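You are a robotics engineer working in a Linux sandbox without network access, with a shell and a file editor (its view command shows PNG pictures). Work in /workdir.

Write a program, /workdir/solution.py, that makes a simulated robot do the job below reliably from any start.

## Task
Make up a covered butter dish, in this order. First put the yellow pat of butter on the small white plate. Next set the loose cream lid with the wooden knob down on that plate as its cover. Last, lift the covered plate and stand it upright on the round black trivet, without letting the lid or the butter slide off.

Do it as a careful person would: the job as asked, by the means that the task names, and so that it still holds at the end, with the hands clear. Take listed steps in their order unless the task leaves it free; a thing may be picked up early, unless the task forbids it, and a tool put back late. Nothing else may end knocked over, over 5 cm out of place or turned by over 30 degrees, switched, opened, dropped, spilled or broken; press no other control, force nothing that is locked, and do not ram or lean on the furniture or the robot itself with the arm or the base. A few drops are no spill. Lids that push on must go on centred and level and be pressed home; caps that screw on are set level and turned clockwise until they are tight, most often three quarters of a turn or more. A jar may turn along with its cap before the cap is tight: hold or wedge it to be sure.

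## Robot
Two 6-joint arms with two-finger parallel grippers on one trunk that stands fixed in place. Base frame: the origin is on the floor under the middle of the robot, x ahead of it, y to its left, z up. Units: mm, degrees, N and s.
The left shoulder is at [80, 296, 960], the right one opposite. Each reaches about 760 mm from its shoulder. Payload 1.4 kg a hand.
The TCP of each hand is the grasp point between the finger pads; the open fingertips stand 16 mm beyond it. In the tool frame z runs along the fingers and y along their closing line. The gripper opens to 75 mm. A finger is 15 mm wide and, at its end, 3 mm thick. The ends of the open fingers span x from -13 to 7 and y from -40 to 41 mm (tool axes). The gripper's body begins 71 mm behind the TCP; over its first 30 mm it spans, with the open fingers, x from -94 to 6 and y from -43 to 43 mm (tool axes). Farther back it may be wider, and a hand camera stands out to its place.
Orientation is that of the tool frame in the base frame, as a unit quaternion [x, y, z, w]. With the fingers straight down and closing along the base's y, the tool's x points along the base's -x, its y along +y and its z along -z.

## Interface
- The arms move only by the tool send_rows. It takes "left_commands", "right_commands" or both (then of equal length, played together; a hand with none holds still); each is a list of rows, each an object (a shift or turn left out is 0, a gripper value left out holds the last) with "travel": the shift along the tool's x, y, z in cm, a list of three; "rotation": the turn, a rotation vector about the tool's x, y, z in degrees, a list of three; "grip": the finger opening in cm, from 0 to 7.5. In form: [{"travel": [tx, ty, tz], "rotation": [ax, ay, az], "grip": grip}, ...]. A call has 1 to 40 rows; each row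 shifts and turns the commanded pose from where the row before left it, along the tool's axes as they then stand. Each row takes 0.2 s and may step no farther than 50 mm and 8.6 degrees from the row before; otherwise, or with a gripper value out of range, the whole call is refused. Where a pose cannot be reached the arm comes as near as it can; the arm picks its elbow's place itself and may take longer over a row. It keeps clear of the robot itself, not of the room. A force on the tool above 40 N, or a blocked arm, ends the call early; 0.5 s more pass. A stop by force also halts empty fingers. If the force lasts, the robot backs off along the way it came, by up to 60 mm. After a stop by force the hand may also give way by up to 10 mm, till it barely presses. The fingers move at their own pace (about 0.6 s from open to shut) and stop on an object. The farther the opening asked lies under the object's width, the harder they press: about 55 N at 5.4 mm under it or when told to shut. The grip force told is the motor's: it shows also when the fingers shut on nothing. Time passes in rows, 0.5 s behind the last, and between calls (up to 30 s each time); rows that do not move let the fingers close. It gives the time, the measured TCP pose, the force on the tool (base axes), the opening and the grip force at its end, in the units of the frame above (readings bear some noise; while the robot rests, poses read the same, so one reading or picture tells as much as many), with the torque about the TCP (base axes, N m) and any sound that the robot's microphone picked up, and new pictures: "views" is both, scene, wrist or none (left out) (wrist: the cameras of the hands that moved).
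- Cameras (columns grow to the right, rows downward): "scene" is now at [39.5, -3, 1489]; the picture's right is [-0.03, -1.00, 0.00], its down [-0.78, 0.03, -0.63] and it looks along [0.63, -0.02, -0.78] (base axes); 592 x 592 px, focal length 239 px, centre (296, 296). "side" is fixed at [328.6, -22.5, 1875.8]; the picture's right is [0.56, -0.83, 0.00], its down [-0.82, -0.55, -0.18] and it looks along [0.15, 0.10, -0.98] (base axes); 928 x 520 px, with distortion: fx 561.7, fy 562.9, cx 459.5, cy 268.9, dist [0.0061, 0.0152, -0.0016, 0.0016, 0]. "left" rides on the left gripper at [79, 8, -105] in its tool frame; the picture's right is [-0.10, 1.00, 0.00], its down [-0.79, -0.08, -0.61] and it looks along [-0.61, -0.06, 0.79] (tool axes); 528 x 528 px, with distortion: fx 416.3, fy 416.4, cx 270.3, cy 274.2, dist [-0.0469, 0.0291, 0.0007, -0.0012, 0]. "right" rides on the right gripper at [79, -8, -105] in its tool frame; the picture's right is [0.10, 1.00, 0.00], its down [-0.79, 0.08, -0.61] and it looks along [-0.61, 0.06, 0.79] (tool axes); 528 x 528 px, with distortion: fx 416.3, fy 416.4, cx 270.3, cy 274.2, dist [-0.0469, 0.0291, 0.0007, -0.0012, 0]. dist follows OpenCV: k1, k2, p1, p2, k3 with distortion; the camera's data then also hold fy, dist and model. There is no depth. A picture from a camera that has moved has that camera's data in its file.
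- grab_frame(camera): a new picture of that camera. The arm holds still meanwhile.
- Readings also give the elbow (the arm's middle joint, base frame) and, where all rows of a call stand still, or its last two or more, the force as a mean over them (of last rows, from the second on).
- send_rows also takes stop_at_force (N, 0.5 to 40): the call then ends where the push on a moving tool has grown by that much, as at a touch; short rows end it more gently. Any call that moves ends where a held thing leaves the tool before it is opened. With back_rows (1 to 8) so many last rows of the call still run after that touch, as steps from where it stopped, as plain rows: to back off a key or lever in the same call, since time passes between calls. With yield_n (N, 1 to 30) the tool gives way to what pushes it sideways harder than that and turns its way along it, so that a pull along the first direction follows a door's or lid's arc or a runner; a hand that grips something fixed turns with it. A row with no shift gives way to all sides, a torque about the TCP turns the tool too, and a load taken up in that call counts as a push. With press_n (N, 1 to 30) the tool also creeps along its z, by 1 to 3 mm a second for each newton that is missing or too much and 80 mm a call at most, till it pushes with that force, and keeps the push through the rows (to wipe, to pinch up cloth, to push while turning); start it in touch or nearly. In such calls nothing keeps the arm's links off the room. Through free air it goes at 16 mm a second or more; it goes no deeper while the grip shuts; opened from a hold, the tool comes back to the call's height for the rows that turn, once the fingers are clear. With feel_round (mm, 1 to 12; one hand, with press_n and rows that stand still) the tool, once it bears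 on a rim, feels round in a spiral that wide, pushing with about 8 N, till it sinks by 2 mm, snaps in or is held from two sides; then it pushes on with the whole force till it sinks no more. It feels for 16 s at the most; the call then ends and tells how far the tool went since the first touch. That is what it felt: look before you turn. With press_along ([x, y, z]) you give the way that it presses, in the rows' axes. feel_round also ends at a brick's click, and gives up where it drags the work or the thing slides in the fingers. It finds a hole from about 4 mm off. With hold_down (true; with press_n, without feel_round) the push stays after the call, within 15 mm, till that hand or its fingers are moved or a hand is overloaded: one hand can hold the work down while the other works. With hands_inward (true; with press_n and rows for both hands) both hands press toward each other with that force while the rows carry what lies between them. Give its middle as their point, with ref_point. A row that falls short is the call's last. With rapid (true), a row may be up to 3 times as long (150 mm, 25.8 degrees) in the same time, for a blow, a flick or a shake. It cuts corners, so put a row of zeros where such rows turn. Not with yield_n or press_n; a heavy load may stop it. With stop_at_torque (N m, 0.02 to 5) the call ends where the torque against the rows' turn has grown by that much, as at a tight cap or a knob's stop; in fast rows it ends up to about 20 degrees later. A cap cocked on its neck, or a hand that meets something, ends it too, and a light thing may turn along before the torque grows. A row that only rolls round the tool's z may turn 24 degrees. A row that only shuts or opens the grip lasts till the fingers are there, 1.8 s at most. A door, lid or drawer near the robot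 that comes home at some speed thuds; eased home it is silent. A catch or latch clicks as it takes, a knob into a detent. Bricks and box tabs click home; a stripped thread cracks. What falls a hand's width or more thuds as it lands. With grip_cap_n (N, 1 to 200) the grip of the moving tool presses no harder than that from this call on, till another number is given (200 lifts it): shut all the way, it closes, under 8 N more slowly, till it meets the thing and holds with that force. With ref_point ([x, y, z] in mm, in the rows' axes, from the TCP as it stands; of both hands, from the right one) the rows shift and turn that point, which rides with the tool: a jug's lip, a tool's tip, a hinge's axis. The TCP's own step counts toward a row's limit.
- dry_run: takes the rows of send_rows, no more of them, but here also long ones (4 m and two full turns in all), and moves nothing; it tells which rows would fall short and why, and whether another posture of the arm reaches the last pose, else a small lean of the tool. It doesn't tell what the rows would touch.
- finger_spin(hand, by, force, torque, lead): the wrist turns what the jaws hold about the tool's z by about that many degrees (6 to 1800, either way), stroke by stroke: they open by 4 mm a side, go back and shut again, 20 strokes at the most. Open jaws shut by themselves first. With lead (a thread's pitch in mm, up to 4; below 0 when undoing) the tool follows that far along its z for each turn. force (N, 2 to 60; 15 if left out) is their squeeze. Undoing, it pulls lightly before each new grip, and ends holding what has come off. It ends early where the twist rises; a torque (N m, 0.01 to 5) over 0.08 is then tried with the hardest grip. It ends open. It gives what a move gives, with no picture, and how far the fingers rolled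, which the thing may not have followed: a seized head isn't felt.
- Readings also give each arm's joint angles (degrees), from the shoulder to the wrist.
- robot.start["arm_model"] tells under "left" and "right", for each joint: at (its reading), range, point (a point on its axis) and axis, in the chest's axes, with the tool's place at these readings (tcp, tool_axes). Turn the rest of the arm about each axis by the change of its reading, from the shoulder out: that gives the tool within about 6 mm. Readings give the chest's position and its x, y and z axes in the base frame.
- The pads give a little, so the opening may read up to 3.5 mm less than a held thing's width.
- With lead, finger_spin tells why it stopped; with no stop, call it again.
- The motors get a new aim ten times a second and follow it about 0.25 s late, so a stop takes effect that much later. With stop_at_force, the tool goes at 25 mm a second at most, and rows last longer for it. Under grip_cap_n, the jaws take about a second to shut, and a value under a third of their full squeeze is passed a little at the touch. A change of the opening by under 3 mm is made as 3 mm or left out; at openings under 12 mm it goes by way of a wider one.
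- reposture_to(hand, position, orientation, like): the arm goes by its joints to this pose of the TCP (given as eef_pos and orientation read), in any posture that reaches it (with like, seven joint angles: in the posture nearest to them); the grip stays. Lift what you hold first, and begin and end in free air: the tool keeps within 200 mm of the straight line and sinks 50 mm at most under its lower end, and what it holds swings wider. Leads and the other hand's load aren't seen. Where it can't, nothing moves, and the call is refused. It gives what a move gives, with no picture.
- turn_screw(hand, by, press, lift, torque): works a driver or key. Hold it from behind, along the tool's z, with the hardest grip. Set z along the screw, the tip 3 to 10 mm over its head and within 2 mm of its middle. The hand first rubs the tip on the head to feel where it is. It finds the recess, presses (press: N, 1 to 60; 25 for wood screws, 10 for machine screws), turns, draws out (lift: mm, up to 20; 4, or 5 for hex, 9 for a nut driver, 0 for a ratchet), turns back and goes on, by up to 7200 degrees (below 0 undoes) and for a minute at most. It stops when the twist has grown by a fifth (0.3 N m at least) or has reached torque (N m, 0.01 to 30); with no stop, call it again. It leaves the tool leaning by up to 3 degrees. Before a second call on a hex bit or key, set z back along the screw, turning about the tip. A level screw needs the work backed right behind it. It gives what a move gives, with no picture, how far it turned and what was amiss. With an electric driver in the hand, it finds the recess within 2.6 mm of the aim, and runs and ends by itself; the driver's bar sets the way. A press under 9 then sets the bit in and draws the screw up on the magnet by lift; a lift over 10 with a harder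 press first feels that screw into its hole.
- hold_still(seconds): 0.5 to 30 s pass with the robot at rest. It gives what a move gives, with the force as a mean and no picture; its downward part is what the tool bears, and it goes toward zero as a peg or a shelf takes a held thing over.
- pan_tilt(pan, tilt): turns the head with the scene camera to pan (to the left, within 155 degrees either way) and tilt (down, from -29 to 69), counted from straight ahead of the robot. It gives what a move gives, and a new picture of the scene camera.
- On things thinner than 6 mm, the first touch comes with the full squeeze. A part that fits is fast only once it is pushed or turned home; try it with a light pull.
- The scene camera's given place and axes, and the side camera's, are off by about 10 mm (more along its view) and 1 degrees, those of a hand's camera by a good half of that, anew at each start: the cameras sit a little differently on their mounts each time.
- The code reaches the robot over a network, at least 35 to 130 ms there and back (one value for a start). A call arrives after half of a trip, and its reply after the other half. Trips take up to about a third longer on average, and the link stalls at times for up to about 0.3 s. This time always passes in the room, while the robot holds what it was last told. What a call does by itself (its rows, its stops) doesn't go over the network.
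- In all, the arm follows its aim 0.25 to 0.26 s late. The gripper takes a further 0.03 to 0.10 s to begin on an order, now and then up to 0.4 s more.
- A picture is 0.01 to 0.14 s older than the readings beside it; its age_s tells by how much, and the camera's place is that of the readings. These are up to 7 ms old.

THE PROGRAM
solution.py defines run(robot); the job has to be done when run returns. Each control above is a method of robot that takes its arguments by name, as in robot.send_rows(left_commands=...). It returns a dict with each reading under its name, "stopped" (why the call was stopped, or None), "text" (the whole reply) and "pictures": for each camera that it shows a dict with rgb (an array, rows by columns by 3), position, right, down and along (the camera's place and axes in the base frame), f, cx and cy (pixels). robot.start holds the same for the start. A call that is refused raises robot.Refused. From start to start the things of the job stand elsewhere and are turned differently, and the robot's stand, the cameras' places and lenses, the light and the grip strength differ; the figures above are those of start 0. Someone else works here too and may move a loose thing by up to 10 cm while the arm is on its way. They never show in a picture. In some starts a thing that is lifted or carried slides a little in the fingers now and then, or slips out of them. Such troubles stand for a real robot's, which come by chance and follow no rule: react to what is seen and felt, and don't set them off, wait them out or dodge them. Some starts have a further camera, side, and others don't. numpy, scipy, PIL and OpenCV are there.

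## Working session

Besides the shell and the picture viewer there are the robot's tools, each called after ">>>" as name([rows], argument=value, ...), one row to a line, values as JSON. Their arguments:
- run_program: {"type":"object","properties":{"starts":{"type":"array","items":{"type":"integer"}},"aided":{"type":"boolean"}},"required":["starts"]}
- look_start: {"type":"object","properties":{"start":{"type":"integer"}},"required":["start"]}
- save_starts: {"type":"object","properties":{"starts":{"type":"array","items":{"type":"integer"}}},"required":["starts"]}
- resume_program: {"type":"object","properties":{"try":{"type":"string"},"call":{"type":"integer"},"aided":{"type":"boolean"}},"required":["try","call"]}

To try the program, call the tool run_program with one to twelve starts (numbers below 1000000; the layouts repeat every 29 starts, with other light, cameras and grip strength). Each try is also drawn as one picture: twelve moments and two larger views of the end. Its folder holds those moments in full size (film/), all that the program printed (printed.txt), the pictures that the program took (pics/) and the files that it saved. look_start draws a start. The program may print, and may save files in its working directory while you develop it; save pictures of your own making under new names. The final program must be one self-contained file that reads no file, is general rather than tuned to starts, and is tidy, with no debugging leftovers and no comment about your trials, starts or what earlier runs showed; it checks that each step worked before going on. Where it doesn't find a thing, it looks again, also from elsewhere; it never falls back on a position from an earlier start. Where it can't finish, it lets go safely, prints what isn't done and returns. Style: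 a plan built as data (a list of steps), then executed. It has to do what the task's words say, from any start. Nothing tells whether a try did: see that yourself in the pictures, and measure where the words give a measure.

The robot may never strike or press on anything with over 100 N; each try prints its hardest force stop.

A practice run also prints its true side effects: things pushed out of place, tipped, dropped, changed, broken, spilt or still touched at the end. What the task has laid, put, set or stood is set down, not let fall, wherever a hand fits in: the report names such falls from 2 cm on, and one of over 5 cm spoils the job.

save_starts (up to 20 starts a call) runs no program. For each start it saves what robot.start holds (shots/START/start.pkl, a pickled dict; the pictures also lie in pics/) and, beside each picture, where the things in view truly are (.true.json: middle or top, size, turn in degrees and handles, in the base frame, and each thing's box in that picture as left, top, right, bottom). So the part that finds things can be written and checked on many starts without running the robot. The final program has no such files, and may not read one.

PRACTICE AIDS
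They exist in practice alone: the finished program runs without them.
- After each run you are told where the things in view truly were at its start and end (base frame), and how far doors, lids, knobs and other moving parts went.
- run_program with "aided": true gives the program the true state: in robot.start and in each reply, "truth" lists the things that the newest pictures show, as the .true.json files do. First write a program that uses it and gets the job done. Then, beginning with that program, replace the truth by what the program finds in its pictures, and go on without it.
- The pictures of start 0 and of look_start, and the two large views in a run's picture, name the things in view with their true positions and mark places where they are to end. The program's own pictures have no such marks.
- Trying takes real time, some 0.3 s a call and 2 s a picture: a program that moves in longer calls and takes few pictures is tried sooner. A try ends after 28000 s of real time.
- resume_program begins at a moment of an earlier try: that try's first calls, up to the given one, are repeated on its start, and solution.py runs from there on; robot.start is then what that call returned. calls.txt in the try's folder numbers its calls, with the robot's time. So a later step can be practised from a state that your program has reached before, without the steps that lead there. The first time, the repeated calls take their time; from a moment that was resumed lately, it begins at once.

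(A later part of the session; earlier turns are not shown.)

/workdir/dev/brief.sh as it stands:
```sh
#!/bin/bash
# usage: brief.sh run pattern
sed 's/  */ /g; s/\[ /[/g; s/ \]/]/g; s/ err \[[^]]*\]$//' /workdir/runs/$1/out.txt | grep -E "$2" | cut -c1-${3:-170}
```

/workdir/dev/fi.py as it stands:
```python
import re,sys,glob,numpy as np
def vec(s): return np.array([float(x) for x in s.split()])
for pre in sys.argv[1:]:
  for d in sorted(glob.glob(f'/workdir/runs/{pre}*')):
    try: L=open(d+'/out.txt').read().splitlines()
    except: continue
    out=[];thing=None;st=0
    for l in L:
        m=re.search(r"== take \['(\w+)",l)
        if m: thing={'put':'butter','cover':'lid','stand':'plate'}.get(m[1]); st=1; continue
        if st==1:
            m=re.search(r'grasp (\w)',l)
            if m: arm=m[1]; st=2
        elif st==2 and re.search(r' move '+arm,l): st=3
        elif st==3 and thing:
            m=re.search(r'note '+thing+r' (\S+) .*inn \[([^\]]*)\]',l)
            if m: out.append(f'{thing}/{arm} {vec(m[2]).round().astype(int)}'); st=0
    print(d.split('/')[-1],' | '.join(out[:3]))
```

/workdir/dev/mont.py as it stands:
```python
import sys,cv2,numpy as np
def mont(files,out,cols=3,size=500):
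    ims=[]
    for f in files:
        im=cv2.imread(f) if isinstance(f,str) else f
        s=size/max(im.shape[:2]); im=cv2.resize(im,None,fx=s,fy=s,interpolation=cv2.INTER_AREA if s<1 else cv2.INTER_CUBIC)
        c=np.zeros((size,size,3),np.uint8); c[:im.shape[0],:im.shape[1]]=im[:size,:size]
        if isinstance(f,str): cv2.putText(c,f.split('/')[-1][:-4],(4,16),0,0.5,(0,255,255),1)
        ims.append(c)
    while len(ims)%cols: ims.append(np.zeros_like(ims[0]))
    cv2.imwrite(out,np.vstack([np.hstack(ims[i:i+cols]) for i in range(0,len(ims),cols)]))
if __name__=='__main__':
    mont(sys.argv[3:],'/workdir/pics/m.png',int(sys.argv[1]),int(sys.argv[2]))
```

>>> run_program(starts=[12,45,31,5,15,7,1], aided=true)

```text
start 12: the program ran to its end; ended at 219 s after 145 calls; force stops 0; side effects: none; picture: runs/022_start12/film.png
truly, at the start (base frame, mm): butter pat middle [573.0, -176.0, 921.0]; butter plate top [428.0, 16.0, 916.0], turned -24.0 degrees; lid middle [530.0, 220.0, 932.0], turned -90.0 degrees; side plate middle [428.0, 16.0, 920.0], turned -24.0 degrees; trivet top [745.0, -78.0, 928.0], turned 19.0 degrees; oven mode dial middle [324.0, -462.0, 817.0], turned to 0.0 degrees (shut 0.0, open 270.0); baking unit top drawer middle [581.0, 140.0, 744.0], slid to 0.0 (shut 0.0, open 420.0); front left hob knob middle [488.0, -528.0, 924.0], turned to 0.0 degrees (shut 0.0, open 180.0); cherry pie middle [575.0, 470.0, 939.0], turned -90.0 degrees; back left hob knob middle [488.0, -618.0, 924.0], turned to 0.0 degrees (shut 0.0, open 180.0)
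truly, at the end (base frame, mm): butter pat middle [737.0, -77.0, 945.0]; butter plate top [738.0, -76.0, 934.0], turned -47.0 degrees; lid middle [738.0, -75.0, 963.0], turned -135.0 degrees; side plate middle [738.0, -76.0, 938.0], turned -47.0 degrees; trivet top [745.0, -78.0, 928.0], turned 19.0 degrees; oven mode dial middle [324.0, -462.0, 817.0], turned to 0.0 degrees (shut 0.0, open 270.0); front left hob knob middle [488.0, -528.0, 924.0], turned to 0.0 degrees (shut 0.0, open 180.0); back left hob knob middle [488.0, -618.0, 924.0], turned to 0.0 degrees (shut 0.0, open 180.0); cherry pie middle [575.0, 470.0, 939.0], turned -90.0 degrees; white pie dish middle [575.0, 470.0, 932.0], turned -90.0 degrees; back right hob knob middle [488.0, -708.0, 924.0], turned to 0.0 degrees (shut 0.0, open 180.0); oven temperature dial middle [324.0, -802.0, 817.0], turned to 0.0 degrees (shut 0.0, open 260.0); pastry strip middle [475.0, 797.0, 916.0]
truly, parts that move: oven mode dial turns from 0 (shut) to 270 (open) degrees: 0 at the start, 0 to 0 on the way, 0 at the end; baking unit top drawer slides from 0 (shut) to 420 (open) mm: 0 at the start, 0 to 0 on the way, 0 at the end; front left hob knob turns from 0 (shut) to 180 (open) degrees: 0 at the start, 0 to 0 on the way, 0 at the end; back left hob knob turns from 0 (shut) to 180 (open) degrees: 0 at the start, 0 to 0 on the way, 0 at the end; back right hob knob turns from 0 (shut) to 180 (open) degrees: 0 at the start, 0 to 0 on the way, 0 at the end; front right hob knob turns from 0 (shut) to 180 (open) degrees: 0 at the start, 0 to 0 on the way, 0 at the end; oven temperature dial turns from 0 (shut) to 260 (open) degrees: 0 at the start, 0 to 0 on the way, 0 at the end
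The covered dish is on the trivet.

start 45: the program ran to its end; ended at 216 s after 145 calls; force stops 0; side effects: none; picture: runs/022_start45/film.png
truly, at the start (base frame, mm): butter pat middle [606.0, -63.0, 921.0]; butter plate top [446.0, 69.0, 916.0], turned -107.0 degrees; lid middle [581.0, 270.0, 932.0], turned -90.0 degrees; side plate middle [446.0, 69.0, 920.0], turned -107.0 degrees; trivet top [765.0, 12.0, 928.0], turned 163.0 degrees; oven mode dial middle [274.0, -412.0, 817.0], turned to 0.0 degrees (shut 0.0, open 270.0); front left hob knob middle [438.0, -478.0, 924.0], turned to 0.0 degrees (shut 0.0, open 180.0); back left hob knob middle [438.0, -568.0, 924.0], turned to 0.0 degrees (shut 0.0, open 180.0); back right hob knob middle [438.0, -658.0, 924.0], turned to 0.0 degrees (shut 0.0, open 180.0); oven temperature dial middle [274.0, -752.0, 817.0], turned to 0.0 degrees (shut 0.0, open 260.0); front right hob knob middle [438.0, -748.0, 924.0], turned to 0.0 degrees (shut 0.0, open 180.0); baking unit top drawer middle [531.0, 190.0, 744.0], slid to 0.0 (shut 0.0, open 420.0); cherry pie middle [626.0, 520.0, 939.0], turned -90.0 degrees; white pie dish middle [626.0, 520.0, 932.0], turned -90.0 degrees
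truly, at the end (base frame, mm): butter pat middle [760.0, 12.0, 945.0]; butter plate top [762.0, 13.0, 934.0], turned -98.0 degrees; lid middle [765.0, 16.0, 964.0], turned -108.0 degrees; side plate middle [762.0, 13.0, 938.0], turned -98.0 degrees; trivet top [765.0, 12.0, 928.0], turned 163.0 degrees; oven mode dial middle [274.0, -412.0, 817.0], turned to 0.0 degrees (shut 0.0, open 270.0); front left hob knob middle [438.0, -478.0, 924.0], turned to 0.0 degrees (shut 0.0, open 180.0); back left hob knob middle [438.0, -568.0, 924.0], turned to 0.0 degrees (shut 0.0, open 180.0); back right hob knob middle [438.0, -658.0, 924.0], turned to 0.0 degrees (shut 0.0, open 180.0); oven temperature dial middle [274.0, -752.0, 817.0], turned to 0.0 degrees (shut 0.0, open 260.0); front right hob knob middle [438.0, -748.0, 924.0], turned to 0.0 degrees (shut 0.0, open 180.0); cherry pie middle [626.0, 520.0, 939.0], turned -90.0 degrees; white pie dish middle [626.0, 520.0, 932.0], turned -90.0 degrees
truly, parts that move: oven mode dial turns from 0 (shut) to 270 (open) degrees: 0 at the start, 0 to 0 on the way, 0 at the end; front left hob knob turns from 0 (shut) to 180 (open) degrees: 0 at the start, 0 to 0 on the way, 0 at the end; back left hob knob turns from 0 (shut) to 180 (open) degrees: 0 at the start, 0 to 0 on the way, 0 at the end; back right hob knob turns from 0 (shut) to 180 (open) degrees: 0 at the start, 0 to 0 on the way, 0 at the end; oven temperature dial turns from 0 (shut) to 260 (open) degrees: 0 at the start, 0 to 0 on the way, 0 at the end; front right hob knob turns from 0 (shut) to 180 (open) degrees: 0 at the start, 0 to 0 on the way, 0 at the end; baking unit top drawer slides from 0 (shut) to 420 (open) mm: 0 at the start, 0 to 0 on the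 way, 0 at the end
The covered dish is on the trivet.

start 31: the program ran to its end; ended at 216 s after 156 calls; force stops 0; side effects: none; picture: runs/022_start31/film.png
truly, at the start (base frame, mm): butter pat middle [524.0, -120.0, 921.0]; butter plate top [470.0, 142.0, 916.0], turned -8.0 degrees; lid middle [539.0, 320.0, 932.0], turned -90.0 degrees; side plate middle [470.0, 142.0, 920.0], turned -8.0 degrees; trivet top [800.0, 57.0, 928.0], turned 120.0 degrees; oven mode dial middle [324.0, -362.0, 817.0], turned to 0.0 degrees (shut 0.0, open 270.0); front left hob knob middle [488.0, -428.0, 924.0], turned to 0.0 degrees (shut 0.0, open 180.0); baking unit top drawer middle [581.0, 240.0, 744.0], slid to 0.0 (shut 0.0, open 420.0); back left hob knob middle [488.0, -518.0, 924.0], turned to 0.0 degrees (shut 0.0, open 180.0); back right hob knob middle [488.0, -608.0, 924.0], turned to 0.0 degrees (shut 0.0, open 180.0); cherry pie middle [584.0, 570.0, 939.0], turned -90.0 degrees; hob grate middle [724.0, -384.0, 931.0], turned -90.0 degrees
truly, at the end (base frame, mm): butter pat middle [799.0, 55.0, 945.0]; butter plate top [797.0, 54.0, 934.0], turned -6.0 degrees; lid middle [797.0, 56.0, 963.0], turned -109.0 degrees; side plate middle [797.0, 54.0, 938.0], turned -6.0 degrees; trivet top [800.0, 57.0, 928.0], turned 120.0 degrees; oven mode dial middle [324.0, -362.0, 817.0], turned to 0.0 degrees (shut 0.0, open 270.0); front left hob knob middle [488.0, -428.0, 924.0], turned to 0.0 degrees (shut 0.0, open 180.0); back left hob knob middle [488.0, -518.0, 924.0], turned to 0.0 degrees (shut 0.0, open 180.0); back right hob knob middle [488.0, -608.0, 924.0], turned to 0.0 degrees (shut 0.0, open 180.0); oven temperature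 dial middle [324.0, -702.0, 817.0], turned to 0.0 degrees (shut 0.0, open 260.0); front right hob knob middle [488.0, -698.0, 924.0], turned to 0.0 degrees (shut 0.0, open 180.0); cherry pie middle [584.0, 570.0, 939.0], turned -90.0 degrees; white pie dish middle [584.0, 570.0, 932.0], turned -90.0 degrees
truly, parts that move: oven mode dial turns from 0 (shut) to 270 (open) degrees: 0 at the start, 0 to 0 on the way, 0 at the end; front left hob knob turns from 0 (shut) to 180 (open) degrees: 0 at the start, 0 to 0 on the way, 0 at the end; baking unit top drawer slides from 0 (shut) to 420 (open) mm: 0 at the start, 0 to 0 on the way, 0 at the end; back left hob knob turns from 0 (shut) to 180 (open) degrees: 0 at the start, 0 to 0 on the way, 0 at the end; back right hob knob turns from 0 (shut) to 180 (open) degrees: 0 at the start, 0 to 0 on the way, 0 at the end; oven temperature dial turns from 0 (shut) to 260 (open) degrees: 0 at the start, 0 to 0 on the way, 0 at the end; front right hob knob turns from 0 (shut) to 180 (open) degrees: 0 at the start, 0 to 0 on the way, 0 at the end
The covered dish is on the trivet.

start 5: the program ran to its end; ended at 210 s after 146 calls; force stops 0; side effects: none; picture: runs/022_start5/film.png
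truly, at the start (base frame, mm): butter pat middle [617.0, 20.0, 921.0]; butter plate top [432.0, 186.0, 916.0], turned 163.0 degrees; lid middle [523.0, 370.0, 932.0], turned -90.0 degrees; side plate middle [432.0, 186.0, 920.0], turned 163.0 degrees; trivet top [794.0, 168.0, 928.0], turned -163.0 degrees; back left hob knob middle [438.0, -468.0, 924.0], turned to 0.0 degrees (shut 0.0, open 180.0); front left hob knob middle [438.0, -378.0, 924.0], turned to 0.0 degrees (shut 0.0, open 180.0); back right hob knob middle [438.0, -558.0, 924.0], turned to 0.0 degrees (shut 0.0, open 180.0); oven mode dial middle [274.0, -312.0, 817.0], turned to 0.0 degrees (shut 0.0, open 270.0); oven temperature dial middle [274.0, -652.0, 817.0], turned to 0.0 degrees (shut 0.0, open 260.0); baking unit top drawer middle [531.0, 290.0, 744.0], slid to 0.0 (shut 0.0, open 420.0); cherry pie middle [568.0, 620.0, 939.0], turned -90.0 degrees; white pie dish middle [568.0, 620.0, 932.0], turned -90.0 degrees
truly, at the end (base frame, mm): butter pat middle [788.0, 165.0, 945.0]; butter plate top [786.0, 166.0, 934.0], turned 170.0 degrees; lid middle [788.0, 165.0, 963.0], turned -105.0 degrees; side plate middle [786.0, 166.0, 938.0], turned 170.0 degrees; trivet top [794.0, 168.0, 928.0], turned -163.0 degrees; back left hob knob middle [438.0, -468.0, 924.0], turned to 0.0 degrees (shut 0.0, open 180.0); front left hob knob middle [438.0, -378.0, 924.0], turned to 0.0 degrees (shut 0.0, open 180.0); back right hob knob middle [438.0, -558.0, 924.0], turned to 0.0 degrees (shut 0.0, open 180.0); oven mode dial middle [274.0, -312.0, 817.0], turned to 0.0 degrees (shut 0.0, open 270.0); oven temperature dial middle [274.0, -652.0, 817.0], turned to 0.0 degrees (shut 0.0, open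 260.0); front right hob knob middle [438.0, -648.0, 924.0], turned to 0.0 degrees (shut 0.0, open 180.0); cherry pie middle [568.0, 620.0, 939.0], turned -90.0 degrees; white pie dish middle [568.0, 620.0, 932.0], turned -90.0 degrees; baking unit top drawer middle [531.0, 290.0, 744.0], slid to 0.0 (shut 0.0, open 420.0)
truly, parts that move: back left hob knob turns from 0 (shut) to 180 (open) degrees: 0 at the start, 0 to 0 on the way, 0 at the end; front left hob knob turns from 0 (shut) to 180 (open) degrees: 0 at the start, 0 to 0 on the way, 0 at the end; back right hob knob turns from 0 (shut) to 180 (open) degrees: 0 at the start, 0 to 0 on the way, 0 at the end; oven mode dial turns from 0 (shut) to 270 (open) degrees: 0 at the start, 0 to 0 on the way, 0 at the end; oven temperature dial turns from 0 (shut) to 260 (open) degrees: 0 at the start, 0 to 0 on the way, 0 at the end; baking unit top drawer slides from 0 (shut) to 420 (open) mm: 0 at the start, 0 to 0 on the way, 0 at the end; front right hob knob turns from 0 (shut) to 180 (open) degrees: 0 at the start, 0 to 0 on the way, 0 at the end
The covered dish is on the trivet.

start 15: the program ran to its end; ended at 213 s after 143 calls; force stops 0; side effects: none; picture: runs/022_start15/film.png
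truly, at the start (base frame, mm): butter pat middle [505.0, -149.0, 921.0]; butter plate top [568.0, 16.0, 916.0], turned 153.0 degrees; lid middle [590.0, 245.0, 932.0], turned -90.0 degrees; side plate middle [568.0, 16.0, 920.0], turned 153.0 degrees; trivet top [790.0, -88.0, 928.0], turned 4.0 degrees; oven mode dial middle [424.0, -362.0, 817.0], turned to 0.0 degrees (shut 0.0, open 270.0); front left hob knob middle [588.0, -428.0, 924.0], turned to 0.0 degrees (shut 0.0, open 180.0); back left hob knob middle [588.0, -518.0, 924.0], turned to 0.0 degrees (shut 0.0, open 180.0); white pie dish middle [635.0, 495.0, 932.0], turned -90.0 degrees; cherry pie middle [635.0, 495.0, 939.0], turned -90.0 degrees; baking unit top drawer middle [681.0, 240.0, 744.0], slid to 0.0 (shut 0.0, open 420.0); back right hob knob middle [588.0, -608.0, 924.0], turned to 0.0 degrees (shut 0.0, open 180.0); oven door middle [453.0, -532.0, 530.0], turned to -0.0 degrees (shut 0.0, open 88.0); hob grate middle [824.0, -384.0, 931.0], turned -90.0 degrees; trivet middle [790.0, -88.0, 919.0], turned 4.0 degrees
truly, at the end (base frame, mm): butter pat middle [787.0, -80.0, 946.0]; butter plate top [780.0, -83.0, 934.0], turned 139.0 degrees; lid middle [777.0, -86.0, 964.0], turned -131.0 degrees; side plate middle [780.0, -83.0, 938.0], turned 139.0 degrees; trivet top [790.0, -88.0, 928.0], turned 4.0 degrees; oven mode dial middle [424.0, -362.0, 817.0], turned to 0.0 degrees (shut 0.0, open 270.0); front left hob knob middle [588.0, -428.0, 924.0], turned to 0.0 degrees (shut 0.0, open 180.0); oven temperature dial middle [424.0, -702.0, 817.0], turned to 0.0 degrees (shut 0.0, open 260.0); back left hob knob middle [588.0, -518.0, 924.0], turned to 0.0 degrees (shut 0.0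, open 180.0); back right hob knob middle [588.0, -608.0, 924.0], turned to 0.0 degrees (shut 0.0, open 180.0); cherry pie middle [635.0, 495.0, 939.0], turned -90.0 degrees; white pie dish middle [635.0, 495.0, 932.0], turned -90.0 degrees; front right hob knob middle [588.0, -698.0, 924.0], turned to 0.0 degrees (shut 0.0, open 180.0)
truly, parts that move: oven mode dial turns from 0 (shut) to 270 (open) degrees: 0 at the start, 0 to 0 on the way, 0 at the end; front left hob knob turns from 0 (shut) to 180 (open) degrees: 0 at the start, 0 to 0 on the way, 0 at the end; back left hob knob turns from 0 (shut) to 180 (open) degrees: 0 at the start, 0 to 0 on the way, 0 at the end; baking unit top drawer slides from 0 (shut) to 420 (open) mm: 0 at the start, 0 to 0 on the way, 0 at the end; back right hob knob turns from 0 (shut) to 180 (open) degrees: 0 at the start, 0 to 0 on the way, 0 at the end; oven door turns from 0 (shut) to 88 (open) degrees: -0 at the start, -0 to -0 on the way, -0 at the end; oven temperature dial turns from 0 (shut) to 260 (open) degrees: 0 at the start, 0 to 0 on the way, 0 at the end; front right hob knob turns from 0 (shut) to 180 (open) degrees: 0 at the start, 0 to 0 on the way, 0 at the end
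The covered dish is on the trivet.

start 7: the program ran to its end; ended at 667 s after 447 calls; force stops 0; side effects: none; picture: runs/022_start7/film.png
truly, at the start (base frame, mm): butter pat middle [580.0, -219.0, 921.0]; butter plate top [426.0, -70.0, 916.0], turned -19.0 degrees; lid middle [490.0, 144.0, 932.0], turned -90.0 degrees; side plate middle [426.0, -70.0, 920.0], turned -19.0 degrees; trivet top [801.0, -85.0, 928.0], turned 161.0 degrees; oven mode dial middle [324.0, -462.0, 817.0], turned to 0.0 degrees (shut 0.0, open 270.0); cherry pie middle [535.0, 394.0, 939.0], turned -90.0 degrees; baking unit top drawer middle [581.0, 140.0, 744.0], slid to 0.0 (shut 0.0, open 420.0); front left hob knob middle [488.0, -528.0, 924.0], turned to 0.0 degrees (shut 0.0, open 180.0); back left hob knob middle [488.0, -618.0, 924.0], turned to 0.0 degrees (shut 0.0, open 180.0)
truly, at the end (base frame, mm): butter pat middle [799.0, -76.0, 945.0]; butter plate top [796.0, -84.0, 934.0], turned -56.0 degrees; lid middle [796.0, -88.0, 964.0], turned -154.0 degrees; side plate middle [796.0, -84.0, 938.0], turned -56.0 degrees; trivet top [801.0, -85.0, 928.0], turned 161.0 degrees; oven mode dial middle [324.0, -462.0, 817.0], turned to 0.0 degrees (shut 0.0, open 270.0); front left hob knob middle [488.0, -528.0, 924.0], turned to 0.0 degrees (shut 0.0, open 180.0); back left hob knob middle [488.0, -618.0, 924.0], turned to 0.0 degrees (shut 0.0, open 180.0); cherry pie middle [535.0, 394.0, 939.0], turned -90.0 degrees; white pie dish middle [535.0, 394.0, 932.0], turned -90.0 degrees; pastry strip middle [436.0, 721.0, 916.0]; back right hob knob middle [488.0, -708.0, 924.0], turned to 0.0 degrees (shut 0.0, open 180.0); pastry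 strip middle [483.0, 720.0, 916.0]; pastry strip middle [527.0, 724.0, 916.0]; oven temperature dial middle [324.0, -802.0, 817.0], turned to 0.0 degrees (shut 0.0, open 260.0); front right hob knob middle [488.0, -798.0, 924.0], turned to 0.0 degrees (shut 0.0, open 180.0)
truly, parts that move: oven mode dial turns from 0 (shut) to 270 (open) degrees: 0 at the start, 0 to 0 on the way, 0 at the end; baking unit top drawer slides from 0 (shut) to 420 (open) mm: 0 at the start, 0 to 0 on the way, 0 at the end; front left hob knob turns from 0 (shut) to 180 (open) degrees: 0 at the start, 0 to 0 on the way, 0 at the end; back left hob knob turns from 0 (shut) to 180 (open) degrees: 0 at the start, 0 to 0 on the way, 0 at the end; back right hob knob turns from 0 (shut) to 180 (open) degrees: 0 at the start, 0 to 0 on the way, 0 at the end; oven temperature dial turns from 0 (shut) to 260 (open) degrees: 0 at the start, 0 to 0 on the way, 0 at the end; front right hob knob turns from 0 (shut) to 180 (open) degrees: 0 at the start, 0 to 0 on the way, 0 at the end
Setback: the right arm was stopped: stopped in row 10 (right hand): the held thing left the tool; the commanded pose is now the measured one
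Setback: the plate has tipped in the fingers
Setback: HARNESS let go
Setback: no arm can reach far enough to set the plate aside
Setback: the left arm was stopped: stopped in row 6 (left hand): the held thing left the tool; the commanded pose is now the measured one
The covered dish is on the trivet.

start 1: the program ran to its end; ended at 452 s after 167 calls; force stops 0; side effects: butter tipped; picture: runs/022_start1/film.png
truly, at the start (base frame, mm): butter pat middle [517.0, -190.0, 921.0]; butter plate top [461.0, -23.0, 916.0], turned -179.0 degrees; lid middle [489.0, 170.0, 932.0], turned -90.0 degrees; side plate middle [461.0, -23.0, 920.0], turned -179.0 degrees; trivet top [756.0, -30.0, 928.0], turned 9.0 degrees; oven mode dial middle [374.0, -512.0, 817.0], turned to 0.0 degrees (shut 0.0, open 270.0); white pie dish middle [534.0, 420.0, 932.0], turned -90.0 degrees; cherry pie middle [534.0, 420.0, 939.0], turned -90.0 degrees; front left hob knob middle [538.0, -578.0, 924.0], turned to 0.0 degrees (shut 0.0, open 180.0); baking unit top drawer middle [631.0, 90.0, 744.0], slid to 0.0 (shut 0.0, open 420.0); back left hob knob middle [538.0, -668.0, 924.0], turned to 0.0 degrees (shut 0.0, open 180.0)
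truly, at the end (base frame, mm): butter pat middle [496.0, -126.0, 932.0]; butter plate top [461.0, -23.0, 916.0], turned -179.0 degrees; lid middle [489.0, 170.0, 932.0], turned -90.0 degrees; side plate middle [461.0, -23.0, 920.0], turned -179.0 degrees; trivet top [756.0, -30.0, 928.0], turned 9.0 degrees; oven mode dial middle [374.0, -512.0, 817.0], turned to 0.0 degrees (shut 0.0, open 270.0); cherry pie middle [534.0, 420.0, 939.0], turned -90.0 degrees; white pie dish middle [534.0, 420.0, 932.0], turned -90.0 degrees; front left hob knob middle [538.0, -578.0, 924.0], turned to 0.0 degrees (shut 0.0, open 180.0); back left hob knob middle [538.0, -668.0, 924.0], turned to 0.0 degrees (shut 0.0, open 180.0); back right hob knob middle [538.0, -758.0, 924.0], turned to 0.0 degrees (shut 0.0, open 180.0)
truly, parts that move: oven mode dial turns from 0 (shut) to 270 (open) degrees: 0 at the start, 0 to 0 on the way, 0 at the end; front left hob knob turns from 0 (shut) to 180 (open) degrees: 0 at the start, 0 to 0 on the way, 0 at the end; baking unit top drawer slides from 0 (shut) to 420 (open) mm: 0 at the start, 0 to 0 on the way, 0 at the end; back left hob knob turns from 0 (shut) to 180 (open) degrees: 0 at the start, 0 to 0 on the way, 0 at the end; back right hob knob turns from 0 (shut) to 180 (open) degrees: 0 at the start, 0 to 0 on the way, 0 at the end
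Setback: HARNESS let go
Setback: cannot see the butter
Setback: cannot see the butter
Setback: cannot see the butter
Setback: cannot see the butter
Setback: cannot see the butter
Setback: cannot see the butter
Setback: cannot see the butter
Setback: cannot see the butter
Setback: cannot see the butter
Setback: cannot see the butter
Setback: cannot see the butter
Setback: cannot see the butter
Setback: cannot see the butter
Setback: the butter is not where it was
Setback: cannot see the butter
Setback: cannot see the butter
Setback: cannot see the butter
Not done: put the butter on the plate; cover the plate with the lid; stand the covered plate on the trivet
```

```bash
cd /workdir/dev; python bg.py 022; python fi.py 022; for s in 12 45 31 5 15; do ./brief.sh 022_start$s 'note plate|grip \(0, 3.5' | sed -n 3p; done; ls -la /workdir/runs/022_start7/log.pkl
```

```text
022_start1 lean 25 0.71/-0 0.63/-1 0.63/-1 0.60/-1 | open 42.8 0.78 pad height 13 along +3
022_start12 lean 30 0.73/-1 0.75/+0 0.72/+1 0.71/+0 | open 42.8 0.80 pad height 13 along +0
022_start15 lean 45 0.75/-2 0.76/-0 0.74/-0 0.73/-1 | open 37.0 0.78 pad height 14 along -2
022_start31 lean 45 0.72/-3 0.68/-1 0.68/-0 0.65/-0 | open 37.0 0.77 pad height 15 along -2
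022_start45 lean 48 0.77/+4 0.73/+4 0.77/+2 0.52/+0 | open 43.2 0.59 pad height 14 along -7
022_start5 lean 48 0.69/-2 0.74/-0 0.72/-0 0.66/+2 | open 36.9 0.81 pad height 13 along +0
022_start7 lean 35 0.63/-2 0.63/+0 0.57/+0 0.66/-1 | open 45.5 0.72 pad height 14 along +2
022_start1 butter/r [-1 -3  0]
022_start12 butter/r [-2  0 -1] | lid/l [ -8  12 -14] | plate/r [0 0 0]
022_start15 butter/r [ 0  0 -2] | lid/l [ 1  0 -2] | plate/r [ 2  1 -1]
022_start31 butter/r [-4 -5 -3] | lid/l [ 4 -9  3] | plate/l [0 0 1]
022_start45 butter/r [-2  7  4] | lid/l [ -8   2 -18] | plate/l [-1 -2  0]
022_start5 butter/l [-4 -5 -2] | lid/l [ 3  3 -4] | plate/l [ 0  0 -1]
022_start7 butter/r [-4 -5 -2] | butter/r [2 2 1] | lid/l [ 2 -1  6]
11 note plate 0.87 [427.8 11.2 910.9] inn [4.1 1.9 -1.8] 0.8 -true [-0.2 -4.8 0.9]
8 note plate 0.82 [452.4 62.3 911.9] inn [4.6 -9.3 -20.7] 6.2 -true [6.4 -6.7 1.9]
11 note plate 0.84 [465.8 143.6 908.3] inn [4.8 9.6 19.7] 4.9 -true [-4.2 1.6 -1.7]
8 note plate 0.82 [429.7 183.5 908.6] inn [1.1 6.7 4.9] 0.9 -true [-2.3 -2.5 -1.4]
11 note plate 0.84 [566.9 17.6 910.] inn [-4.9 -5.7 -4.] 0.7 -true [-1.1 1.6 0.]
-rw-r--r-- 1 agent agent 145230871 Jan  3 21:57 /workdir/runs/022_start7/log.pkl
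```

```bash
cd /workdir/dev; ./brief.sh 022_start7 '== take|PRINT|grip \(0|note plate|grasp' 130 | awk '$1>110 || $1=="PRINT"' | uniq | head -90
```

```text
PRINT Setback: the right arm was stopped: stopped in row 10 (right hand): the held thing left the tool; the commanded pose is now 
113 note plate 0.84 [421.8 -65.4 910.9] inn [-0.1 -0.2 0.3] 0.2 -true [-4.2 4.6 0.9]
119 note plate 0.79 [421.4 -64.7 910.5] inn [-0.9 1.3 -1.8] 1.0 -true [-4.6 5.3 0.5]
122 note plate 0.89 [420.8 -64.2 910.5] inn [0.7 0.5 -2.6] 0.2 -true [-5.2 5.8 0.5]
122 grasp right [353.1 -106. 931.6] lean 58 skew -0 m53 clear 27 cpu 0.0
122 == take ['stand the covered plate on the trivet']
122 grasp right [353.1 -106. 931.6] lean 58 skew -0 m53 clear 27 cpu 0.0
125 note plate 0.80 [421.5 -64.6 910.2] inn [0.7 0.5 -0.7] 0.6 -true [-4.5 5.4 0.2]
128 note plate 0.81 [421.3 -65.5 910.4] inn [1. -0.5 -0.2] 0.9 -true [-4.7 4.5 0.4]
128 grasp right [353.5 -107.2 931.7] lean 58 skew -0 m53 clear 27 cpu 0.0
132 note plate 0.87 [421.8 -65.6 909.7] inn [0. -0.6 0.4] 0.4 -true [-4.2 4.4 -0.3]
138 note plate 0.88 [422.2 -66.1 909.1] inn [0.4 -0.4 -0.] 0.4 -true [-3.8 3.9 -0.9]
142 note plate 0.88 [422.3 -65.7 908.5] inn [0.1 1.1 0.4] 0.5 -true [-3.7 4.3 -1.5]
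145 note plate 0.85 [422.3 -65.5 908.2] inn [0.3 0.7 -0.4] 0.5 -true [-3.7 4.5 -1.8]
146 grip (0, 200) 1.7 57.1 t 222.9
PRINT Setback: the plate has tipped in the fingers
175 note plate 0.80 [602. -51.8 908.2] inn [3.7 4.1 -2.1] 1.3 -true [-5. 3.2 -1.8]
178 note plate 0.76 [601.6 -50.2 908.] inn [-1.4 -1.5 -4.2] 0.2 -true [-5.4 4.8 -2.]
178 grasp right [528.3 -81.7 929.2] lean 58 skew -0 m94 clear 27 cpu 0.1
178 == take ['stand the covered plate on the trivet']
178 grasp right [528.3 -81.7 929.2] lean 58 skew -0 m94 clear 27 cpu 0.1
181 note plate 0.78 [600.8 -50.5 907.9] inn [-0. -0.8 -0.3] 0.6 -true [-6.2 4.5 -2.1]
184 note plate 0.79 [601.2 -48.9 908.] inn [1.2 2.7 -0.9] 0.9 -true [-5.8 6.1 -2.]
184 grasp right [528.2 -80.6 929.2] lean 58 skew -0 m94 clear 27 cpu 0.0
188 note plate 0.87 [600.8 -49.8 908.] inn [-0.3 -0.8 0.5] 0.5 -true [-6.2 5.2 -2.]
191 note plate 0.85 [600.3 -50.3 908.1] inn [-0. 0.2 0.2] 0.5 -true [-6.7 4.7 -1.9]
197 note plate 0.83 [600.2 -51.8 908.2] inn [0.4 -1.6 0.6] 0.5 -true [-6.8 3.2 -1.8]
201 note plate 0.80 [600.9 -52.2 908.1] inn [0.8 -0.5 0.5] 0.4 -true [-6.1 2.8 -1.9]
202 grip (0, 200) 1.6 57.3 t 299.8
PRINT Setback: HARNESS let go
222 note plate 0.81 [693.9 -53.7 924.6] ASKEW inn [7.9 -0.2 16.3] 17.7 -true [-8.1 5.3 0.6]
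225 note plate 0.85 [706.8 -55.1 915.] ASKEW inn [12.9 -1.4 -9.6] 17.4 -true [4.8 3.9 -9.]
225 grasp right [650.4 -114.5 923.7] lean 67 skew 25 m53 clear 13 cpu 0.0
225 == take ['set the plate aside']
225 grasp right [650.4 -114.5 923.7] lean 67 skew 25 m53 clear 13 cpu 0.0
228 note plate 0.59 [704.2 -49.9 917.3] ASKEW inn [-2.7 5.2 2.4] 14.1 -true [2.2 9.1 -6.7]
228 grasp right [635.2 -93.6 928.5] lean 65 skew 10 m66 clear 19 cpu 0.0
233 note plate 0.76 [681.7 -53.4 924.8] ASKEW inn [-22.5 -3.5 7.5] 11.5 -true [-20.3 5.6 0.8]
234 grasp right [604.1 -80.1 932.7] lean 67 skew -4 m82 clear 18 cpu 0.0
236 note plate 0.75 [695.9 -50.8 921.2] ASKEW inn [14.2 2.5 -3.6] 18.4 -true [-6.1 8.2 -2.8]
236 grasp right [640.2 -111.1 928.1] lean 68 skew 26 m58 clear 15 cpu 0.0
239 note plate 0.56 [833.1 -99.2 926.5] inn [177.2 -47. -4.1] 4.2 -true [131.1 -40.2 2.5]
PRINT Setback: no arm can reach far enough to set the plate aside
243 note plate 0.85 [707.3 -55.3 914.1] ASKEW inn [-125.8 43.9 -12.4] 17.4 -true [5.3 3.7 -9.9]
243 grasp right [650.9 -114.6 923.] lean 67 skew 25 m53 clear 12 cpu 0.0
243 == take ['set the plate aside']
243 grasp right [650.9 -114.6 923.] lean 67 skew 25 m53 clear 12 cpu 0.0
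246 note plate 0.58 [689.1 -57.6 928.4] ASKEW inn [-18.2 -2.4 14.3] 20.9 -true [-12.9 1.4 4.4]
246 grasp right [633.1 -117.9 931.7] lean 71 skew 26 m63 clear 15 cpu 0.0
251 note plate 0.66 [689. -50.9 922.6] ASKEW inn [-0.1 6.8 -5.8] 17.9 -true [-13. 8.1 -1.4]
256 note plate 0.54 [690.2 -49.3 922.4] ASKEW inn [1.2 1.5 -0.2] 18.5 -true [-11.8 9.7 -1.6]
260 note plate 0.58 [690.3 -50.3 922.2] ASKEW inn [0.2 -1. -0.1] 18.5 -true [-11.7 8.7 -1.8]
263 note plate 0.61 [690.5 -51.2 922.5] ASKEW inn [0.2 -0.9 0.2] 18.9 -true [-11.5 7.8 -1.5]
264 grip (0, 200) 1.4 57.3 t 400.2
285 note plate 0.75 [451.9 -0.1 908.5] inn [7.2 -6.5 -1.6] 1.7 -true [-14.1 5.9 -1.5]
287 note plate 0.86 [456.7 -1.5 908.5] inn [7.9 -1.4 -2.1] 0.6 -true [-9.3 4.5 -1.5]
287 grasp left [441.3 11. 965.2] lean 55 skew 0 m85 clear 15 cpu 0.2
287 == take ['set the lid aside']
287 grasp left [441.3 11. 965.2] lean 55 skew 0 m85 clear 15 cpu 0.2
290 grasp left [443.9 8.6 969.9] lean 53 skew 1 m81 clear 19 cpu 0.1
306 grip (0, 35) 20.2 33.7 t 459.3
323 note plate 0.90 [457.3 -1.8 908.5] inn [1.9 0.4 -1.] 0.7 -true [-8.7 4.2 -1.5]
323 grasp left [633.7 36.1 951.4] lean 55 skew 0 m36 clear 12 cpu 0.0
323 == take ['cover the plate with the lid']
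323 grasp left [633.7 36.1 951.4] lean 55 skew 0 m36 clear 12 cpu 0.0
326 note plate 0.79 [458.3 -2.4 908.1] inn [-0.6 0.6 2.3] 0.4 -true [-7.7 3.6 -1.9]
329 grasp left [633. 35.1 951.3] lean 55 skew 0 m35 clear 11 cpu 0.0
340 grip (0, 35) 20.2 33.9 t 511.5
PRINT Setback: the left arm was stopped: stopped in row 6 (left hand): the held thing left the tool; the commanded pose is now the
349 note plate 0.89 [458.4 -2.8 908.1] inn [0.8 -0.6 -0.7] 0.7 -true [-7.6 3.2 -1.9]
349 grasp left [635.2 33.7 951.3] lean 55 skew 0 m34 clear 11 cpu 0.0
349 == take ['cover the plate with the lid']
349 grasp left [635.2 33.7 951.3] lean 55 skew 0 m34 clear 11 cpu 0.0
352 note plate 0.78 [458.9 -2.4 908.2] inn [0.3 0.1 1.3] 0.2 -true [-7.1 3.6 -1.8]
355 grasp left [634.7 33.1 951.5] lean 55 skew 0 m34 clear 10 cpu 0.0
366 grip (0, 35) 20.2 33.4 t 558.5
369 note plate 0.78 [458.8 -2.3 908.3] inn [0.3 0.2 0.2] 0.2 -true [-7.2 3.7 -1.7]
372 note plate 0.81 [458.7 -2.1 908.3] inn [-0.2 0.1 0.] 0.1 -true [-7.3 3.9 -1.7]
375 note plate 0.77 [458.5 -2. 908.4] inn [-0.4 -0.1 0.2] 0.2 -true [-7.5 4. -1.6]
378 note plate 0.78 [458.3 -1.8 908.5] inn [-0.5 -0.1 0.1] 0.2 -true [-7.7 4.2 -1.5]
384 note plate 0.50 [458.7 -2.7 908.5] inn [0.7 -2.5 1.1] 0.7 -true [-7.3 3.3 -1.5]
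387 note plate 0.90 [458. -2.9 908.5] inn [0.1 -0.3 -1.9] 0.4 -true [-8. 3.1 -1.5]
387 grasp right [393. -48.7 929.7] lean 58 skew -0 m93 clear 27 cpu 0.0
387 == take ['stand the covered plate on the trivet']
387 grasp right [393. -48.7 929.7] lean 58 skew -0 m93 clear 27 cpu 0.0
390 note plate 0.73 [457.9 -3.2 908.2] inn [-1.5 0.4 -7.1] 0.8 -true [-8.1 2.8 -1.8]
393 note plate 0.84 [458.6 -2.3 908.] inn [2.4 1.8 3.8] 0.2 -true [-7.4 3.7 -2.]
393 grasp right [393.7 -48.3 929.2] lean 58 skew -0 m94 clear 27 cpu 0.0
397 note plate 0.80 [459. -1.6 907.8] inn [0.6 1.6 1.] 0.3 -true [-7. 4.4 -2.2]
400 note plate 0.85 [459.1 -1.2 907.8] inn [-0. 0.7 0.1] 0.1 -true [-6.9 4.8 -2.2]
```

```bash
cd /workdir/dev; cat show.py; ./brief.sh 022_start45 'butter|grip \(0, 3|hold' 140 | sed -n '3,22p'; ./brief.sh 022_start7 'fit|note' 140 | awk '$1>=228 && $1<=239'
```

```text
from lib import *
from mont import mont
def load(run):
    L=pickle.load(open(glob.glob(f'/workdir/runs/{run}/log.pkl')[0],'rb'))
    return L['start'],{e[1]:e for e in L['log'] if e[0]=='call'},[e for e in L['log'] if e[0]=='search']
def frame(calls,searches,n,overlay=True,s=1):
    pic=list(calls[n][4]['pictures'].values())[0]; im=pic['rgb']
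    for e in searches:
        if e[1] in (n,n+1) and pic_of(calls,e)[0]==n and overlay:
            v=View(pic,Pose(*e[3])); pose,sc=e[4][0]
            im=draw(v,im,[(shape_of(e),Pose(*pose),(0,200,0) if sc>0.38 else (0,0,255))])[...,::-1]
    im=im[...,::-1].copy()
    if calls[n][2]=='pan_tilt': im=cv2.resize(im[150:400,170:420],(528,528),interpolation=cv2.INTER_CUBIC)
    cv2.putText(im,str(n)+' '+' '.join(f'{e[2][0]}{e[4][0][1]:.2f}' for e in searches if e[1] in (n,n+1) and pic_of(calls,e)[0]==n),(4,18),0,.6,(0,255,255),2)
    return im
if __name__=='__main__':
    ims=[]
    for a in sys.argv[3:]:
        if '_' in a: st,calls,searches=load(a); continue
        if not calls[int(a.rstrip('r'))][4]['pictures']: print('no picture at',a); continue
        ims.append(frame(calls,searches,int(a.rstrip('r')),not a.endswith('r')))
    mont(ims,'/workdir/pics/m.png',int(sys.argv[1]),int(sys.argv[2]))
2 == take ['put the butter on the plate']
10 fit butter 6 0.77 [613.8 -63. 915.7] tilt 0.4 -true [7.8 -0. 5.7]
10 note butter 0.77 [619.4 -64.3 911.3] inn [-2.1 7. 3.8] 0.4 -true [13.4 -1.3 1.3]
13 fit butter 6 0.73 [620.1 -64.6 915.8] tilt 0.8 -true [14.1 -1.6 5.8]
13 note butter 0.73 [623.1 -61.4 910.8] inn [0.7 -0.3 4.5] 0.8 -true [17.1 1.6 0.8]
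18 fit butter 6 0.77 [622.8 -63.2 912.8] tilt 0.3 -true [16.8 -0.2 2.8]
18 note butter 0.77 [623.4 -61.4 910.8] inn [-0.3 -1.8 2.] 0.3 -true [17.4 1.6 0.8]
21 fit butter 6 0.52 [621. -58.2 911.2] tilt 0.4 -true [15. 4.8 1.2]
21 note butter 0.52 [621.2 -61. 910.8] inn [-2.4 3.1 0.4] 0.4 -true [15.2 2. 0.8]
24 grip (0, 3.5) 43.2 2.5 t 46.0
28 fit butter 1 0.59 [614.2 -66.4 946.5] tilt 4.8 -true [9.2 -6.4 4.5]
29 hold [14. 3.1 11.5] up [-41.7 -4.3 -39.1] at [614.4 -67.4 947.1] tilt 4.8 (None) -true [9.4 -7.4 5.1] True
31 fit butter 1 0.63 [540.9 7.7 947.3] tilt 0.7 -true [17.9 -0.3 2.3]
32 fit butter 1 0.75 [539.9 8.5 945.4] tilt 2.4 -true [16.9 0.5 0.4]
32 hold [14.1 3.4 11.7] up [-41.7 -4.3 -39.1] at [540.9 9.6 945.9] tilt 2.3 (None) -true [17.9 1.6 0.9] True
34 fit butter 1 0.55 [461.4 68. 946.8] tilt 0.3 -true [19.4 -0. -0.2]
35 fit butter 1 0.77 [459. 67.5 945.5] tilt 0.8 -true [17. -0.5 -1.5]
35 hold [14.2 3.4 11.8] up [-41.8 -4.3 -39.] at [459.9 67.9 945.3] tilt 0.2 (None) -true [17.9 -0.1 -1.7] True
37 fit butter 1 0.60 [459.7 64. 931.] tilt 2.4 -true [17.7 -4. -1.]
38 fit butter 1 0.79 [459.2 64.6 930.] tilt 2.6 -true [17.2 -3.4 -2.]
228 fit lid 1 0.84 [680.7 -47.2 936.5] tilt 18.4 -true [-2.3 5.8 3.5]
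228 note lid 0.84 [680.7 -47.2 936.5] ASKEW inn [-2.8 2.7 3.4] 18.4 -true [-2.3 5.8 3.5]
228 fit plate 1 0.59 [704.2 -49.9 917.3] tilt 14.1 -true [2.2 9.1 -6.7]
228 fit plate 1 0.59 [701.9 -50.9 917.7] tilt 13.9 -true [-0.1 8.1 -6.3]
228 note plate 0.59 [704.2 -49.9 917.3] ASKEW inn [-2.7 5.2 2.4] 14.1 -true [2.2 9.1 -6.7]
233 fit lid 1 0.77 [683.5 -47.4 936.5] tilt 18.6 -true [0.5 5.6 3.5]
233 note lid 0.77 [683.5 -47.4 936.5] ASKEW inn [2.8 -0.2 0.] 18.6 -true [0.5 5.6 3.5]
233 fit plate 1 0.76 [681.7 -53.4 924.8] tilt 11.5 -true [-20.3 5.6 0.8]
233 note plate 0.76 [681.7 -53.4 924.8] ASKEW inn [-22.5 -3.5 7.5] 11.5 -true [-20.3 5.6 0.8]
236 fit lid 1 0.78 [682.5 -46.9 931.2] tilt 18.7 -true [-0.5 6.1 -1.8]
236 note lid 0.78 [682.5 -46.9 931.2] ASKEW inn [-0.9 0.6 -5.3] 18.7 -true [-0.5 6.1 -1.8]
236 fit plate 1 0.72 COLOUR [-17 20 13 6] [825.2 -11.5 954.3] tilt 6.1 -true [123.2 47.5 30.3]
236 fit plate 1 0.73 COLOUR [-19 20 13 5] [819.3 -13. 954.6] tilt 7.6 -true [117.3 46. 30.6]
236 fit plate 9 0.50 [680.6 -41.9 906.6] tilt 0.7 -true [-21.4 17.1 -17.4]
236 fit plate 1 0.75 [695.9 -50.8 921.2] tilt 18.4 -true [-6.1 8.2 -2.8]
236 note plate 0.75 [695.9 -50.8 921.2] ASKEW inn [14.2 2.5 -3.6] 18.4 -true [-6.1 8.2 -2.8]
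239 fit lid 1 0.71 [683.1 -47.1 937.] tilt 18.6 -true [0.1 5.9 4.]
239 fit lid 1 0.72 [683.1 -47.1 937.] tilt 18.6 -true [0.1 5.9 4.]
239 note lid 0.71 [683.1 -47.1 937.] ASKEW inn [0.6 -0.2 5.8] 18.6 -true [0.1 5.9 4.]
239 fit plate 1 0.56 [873.1 -97.9 917.1] tilt 4.2 -true [171.1 -38.9 -6.9]
239 fit plate 1 0.58 [868.8 -104.7 917.6] tilt 3.7 -true [166.8 -45.7 -6.4]
239 note plate 0.56 [833.1 -99.2 926.5] inn [177.2 -47. -4.1] 4.2 -true [131.1 -40.2 2.5]
```

```bash
cd /workdir/dev; python show.py 3 400 022_start45 8 13 18 21 21r 28
```

```text
(no output)
```

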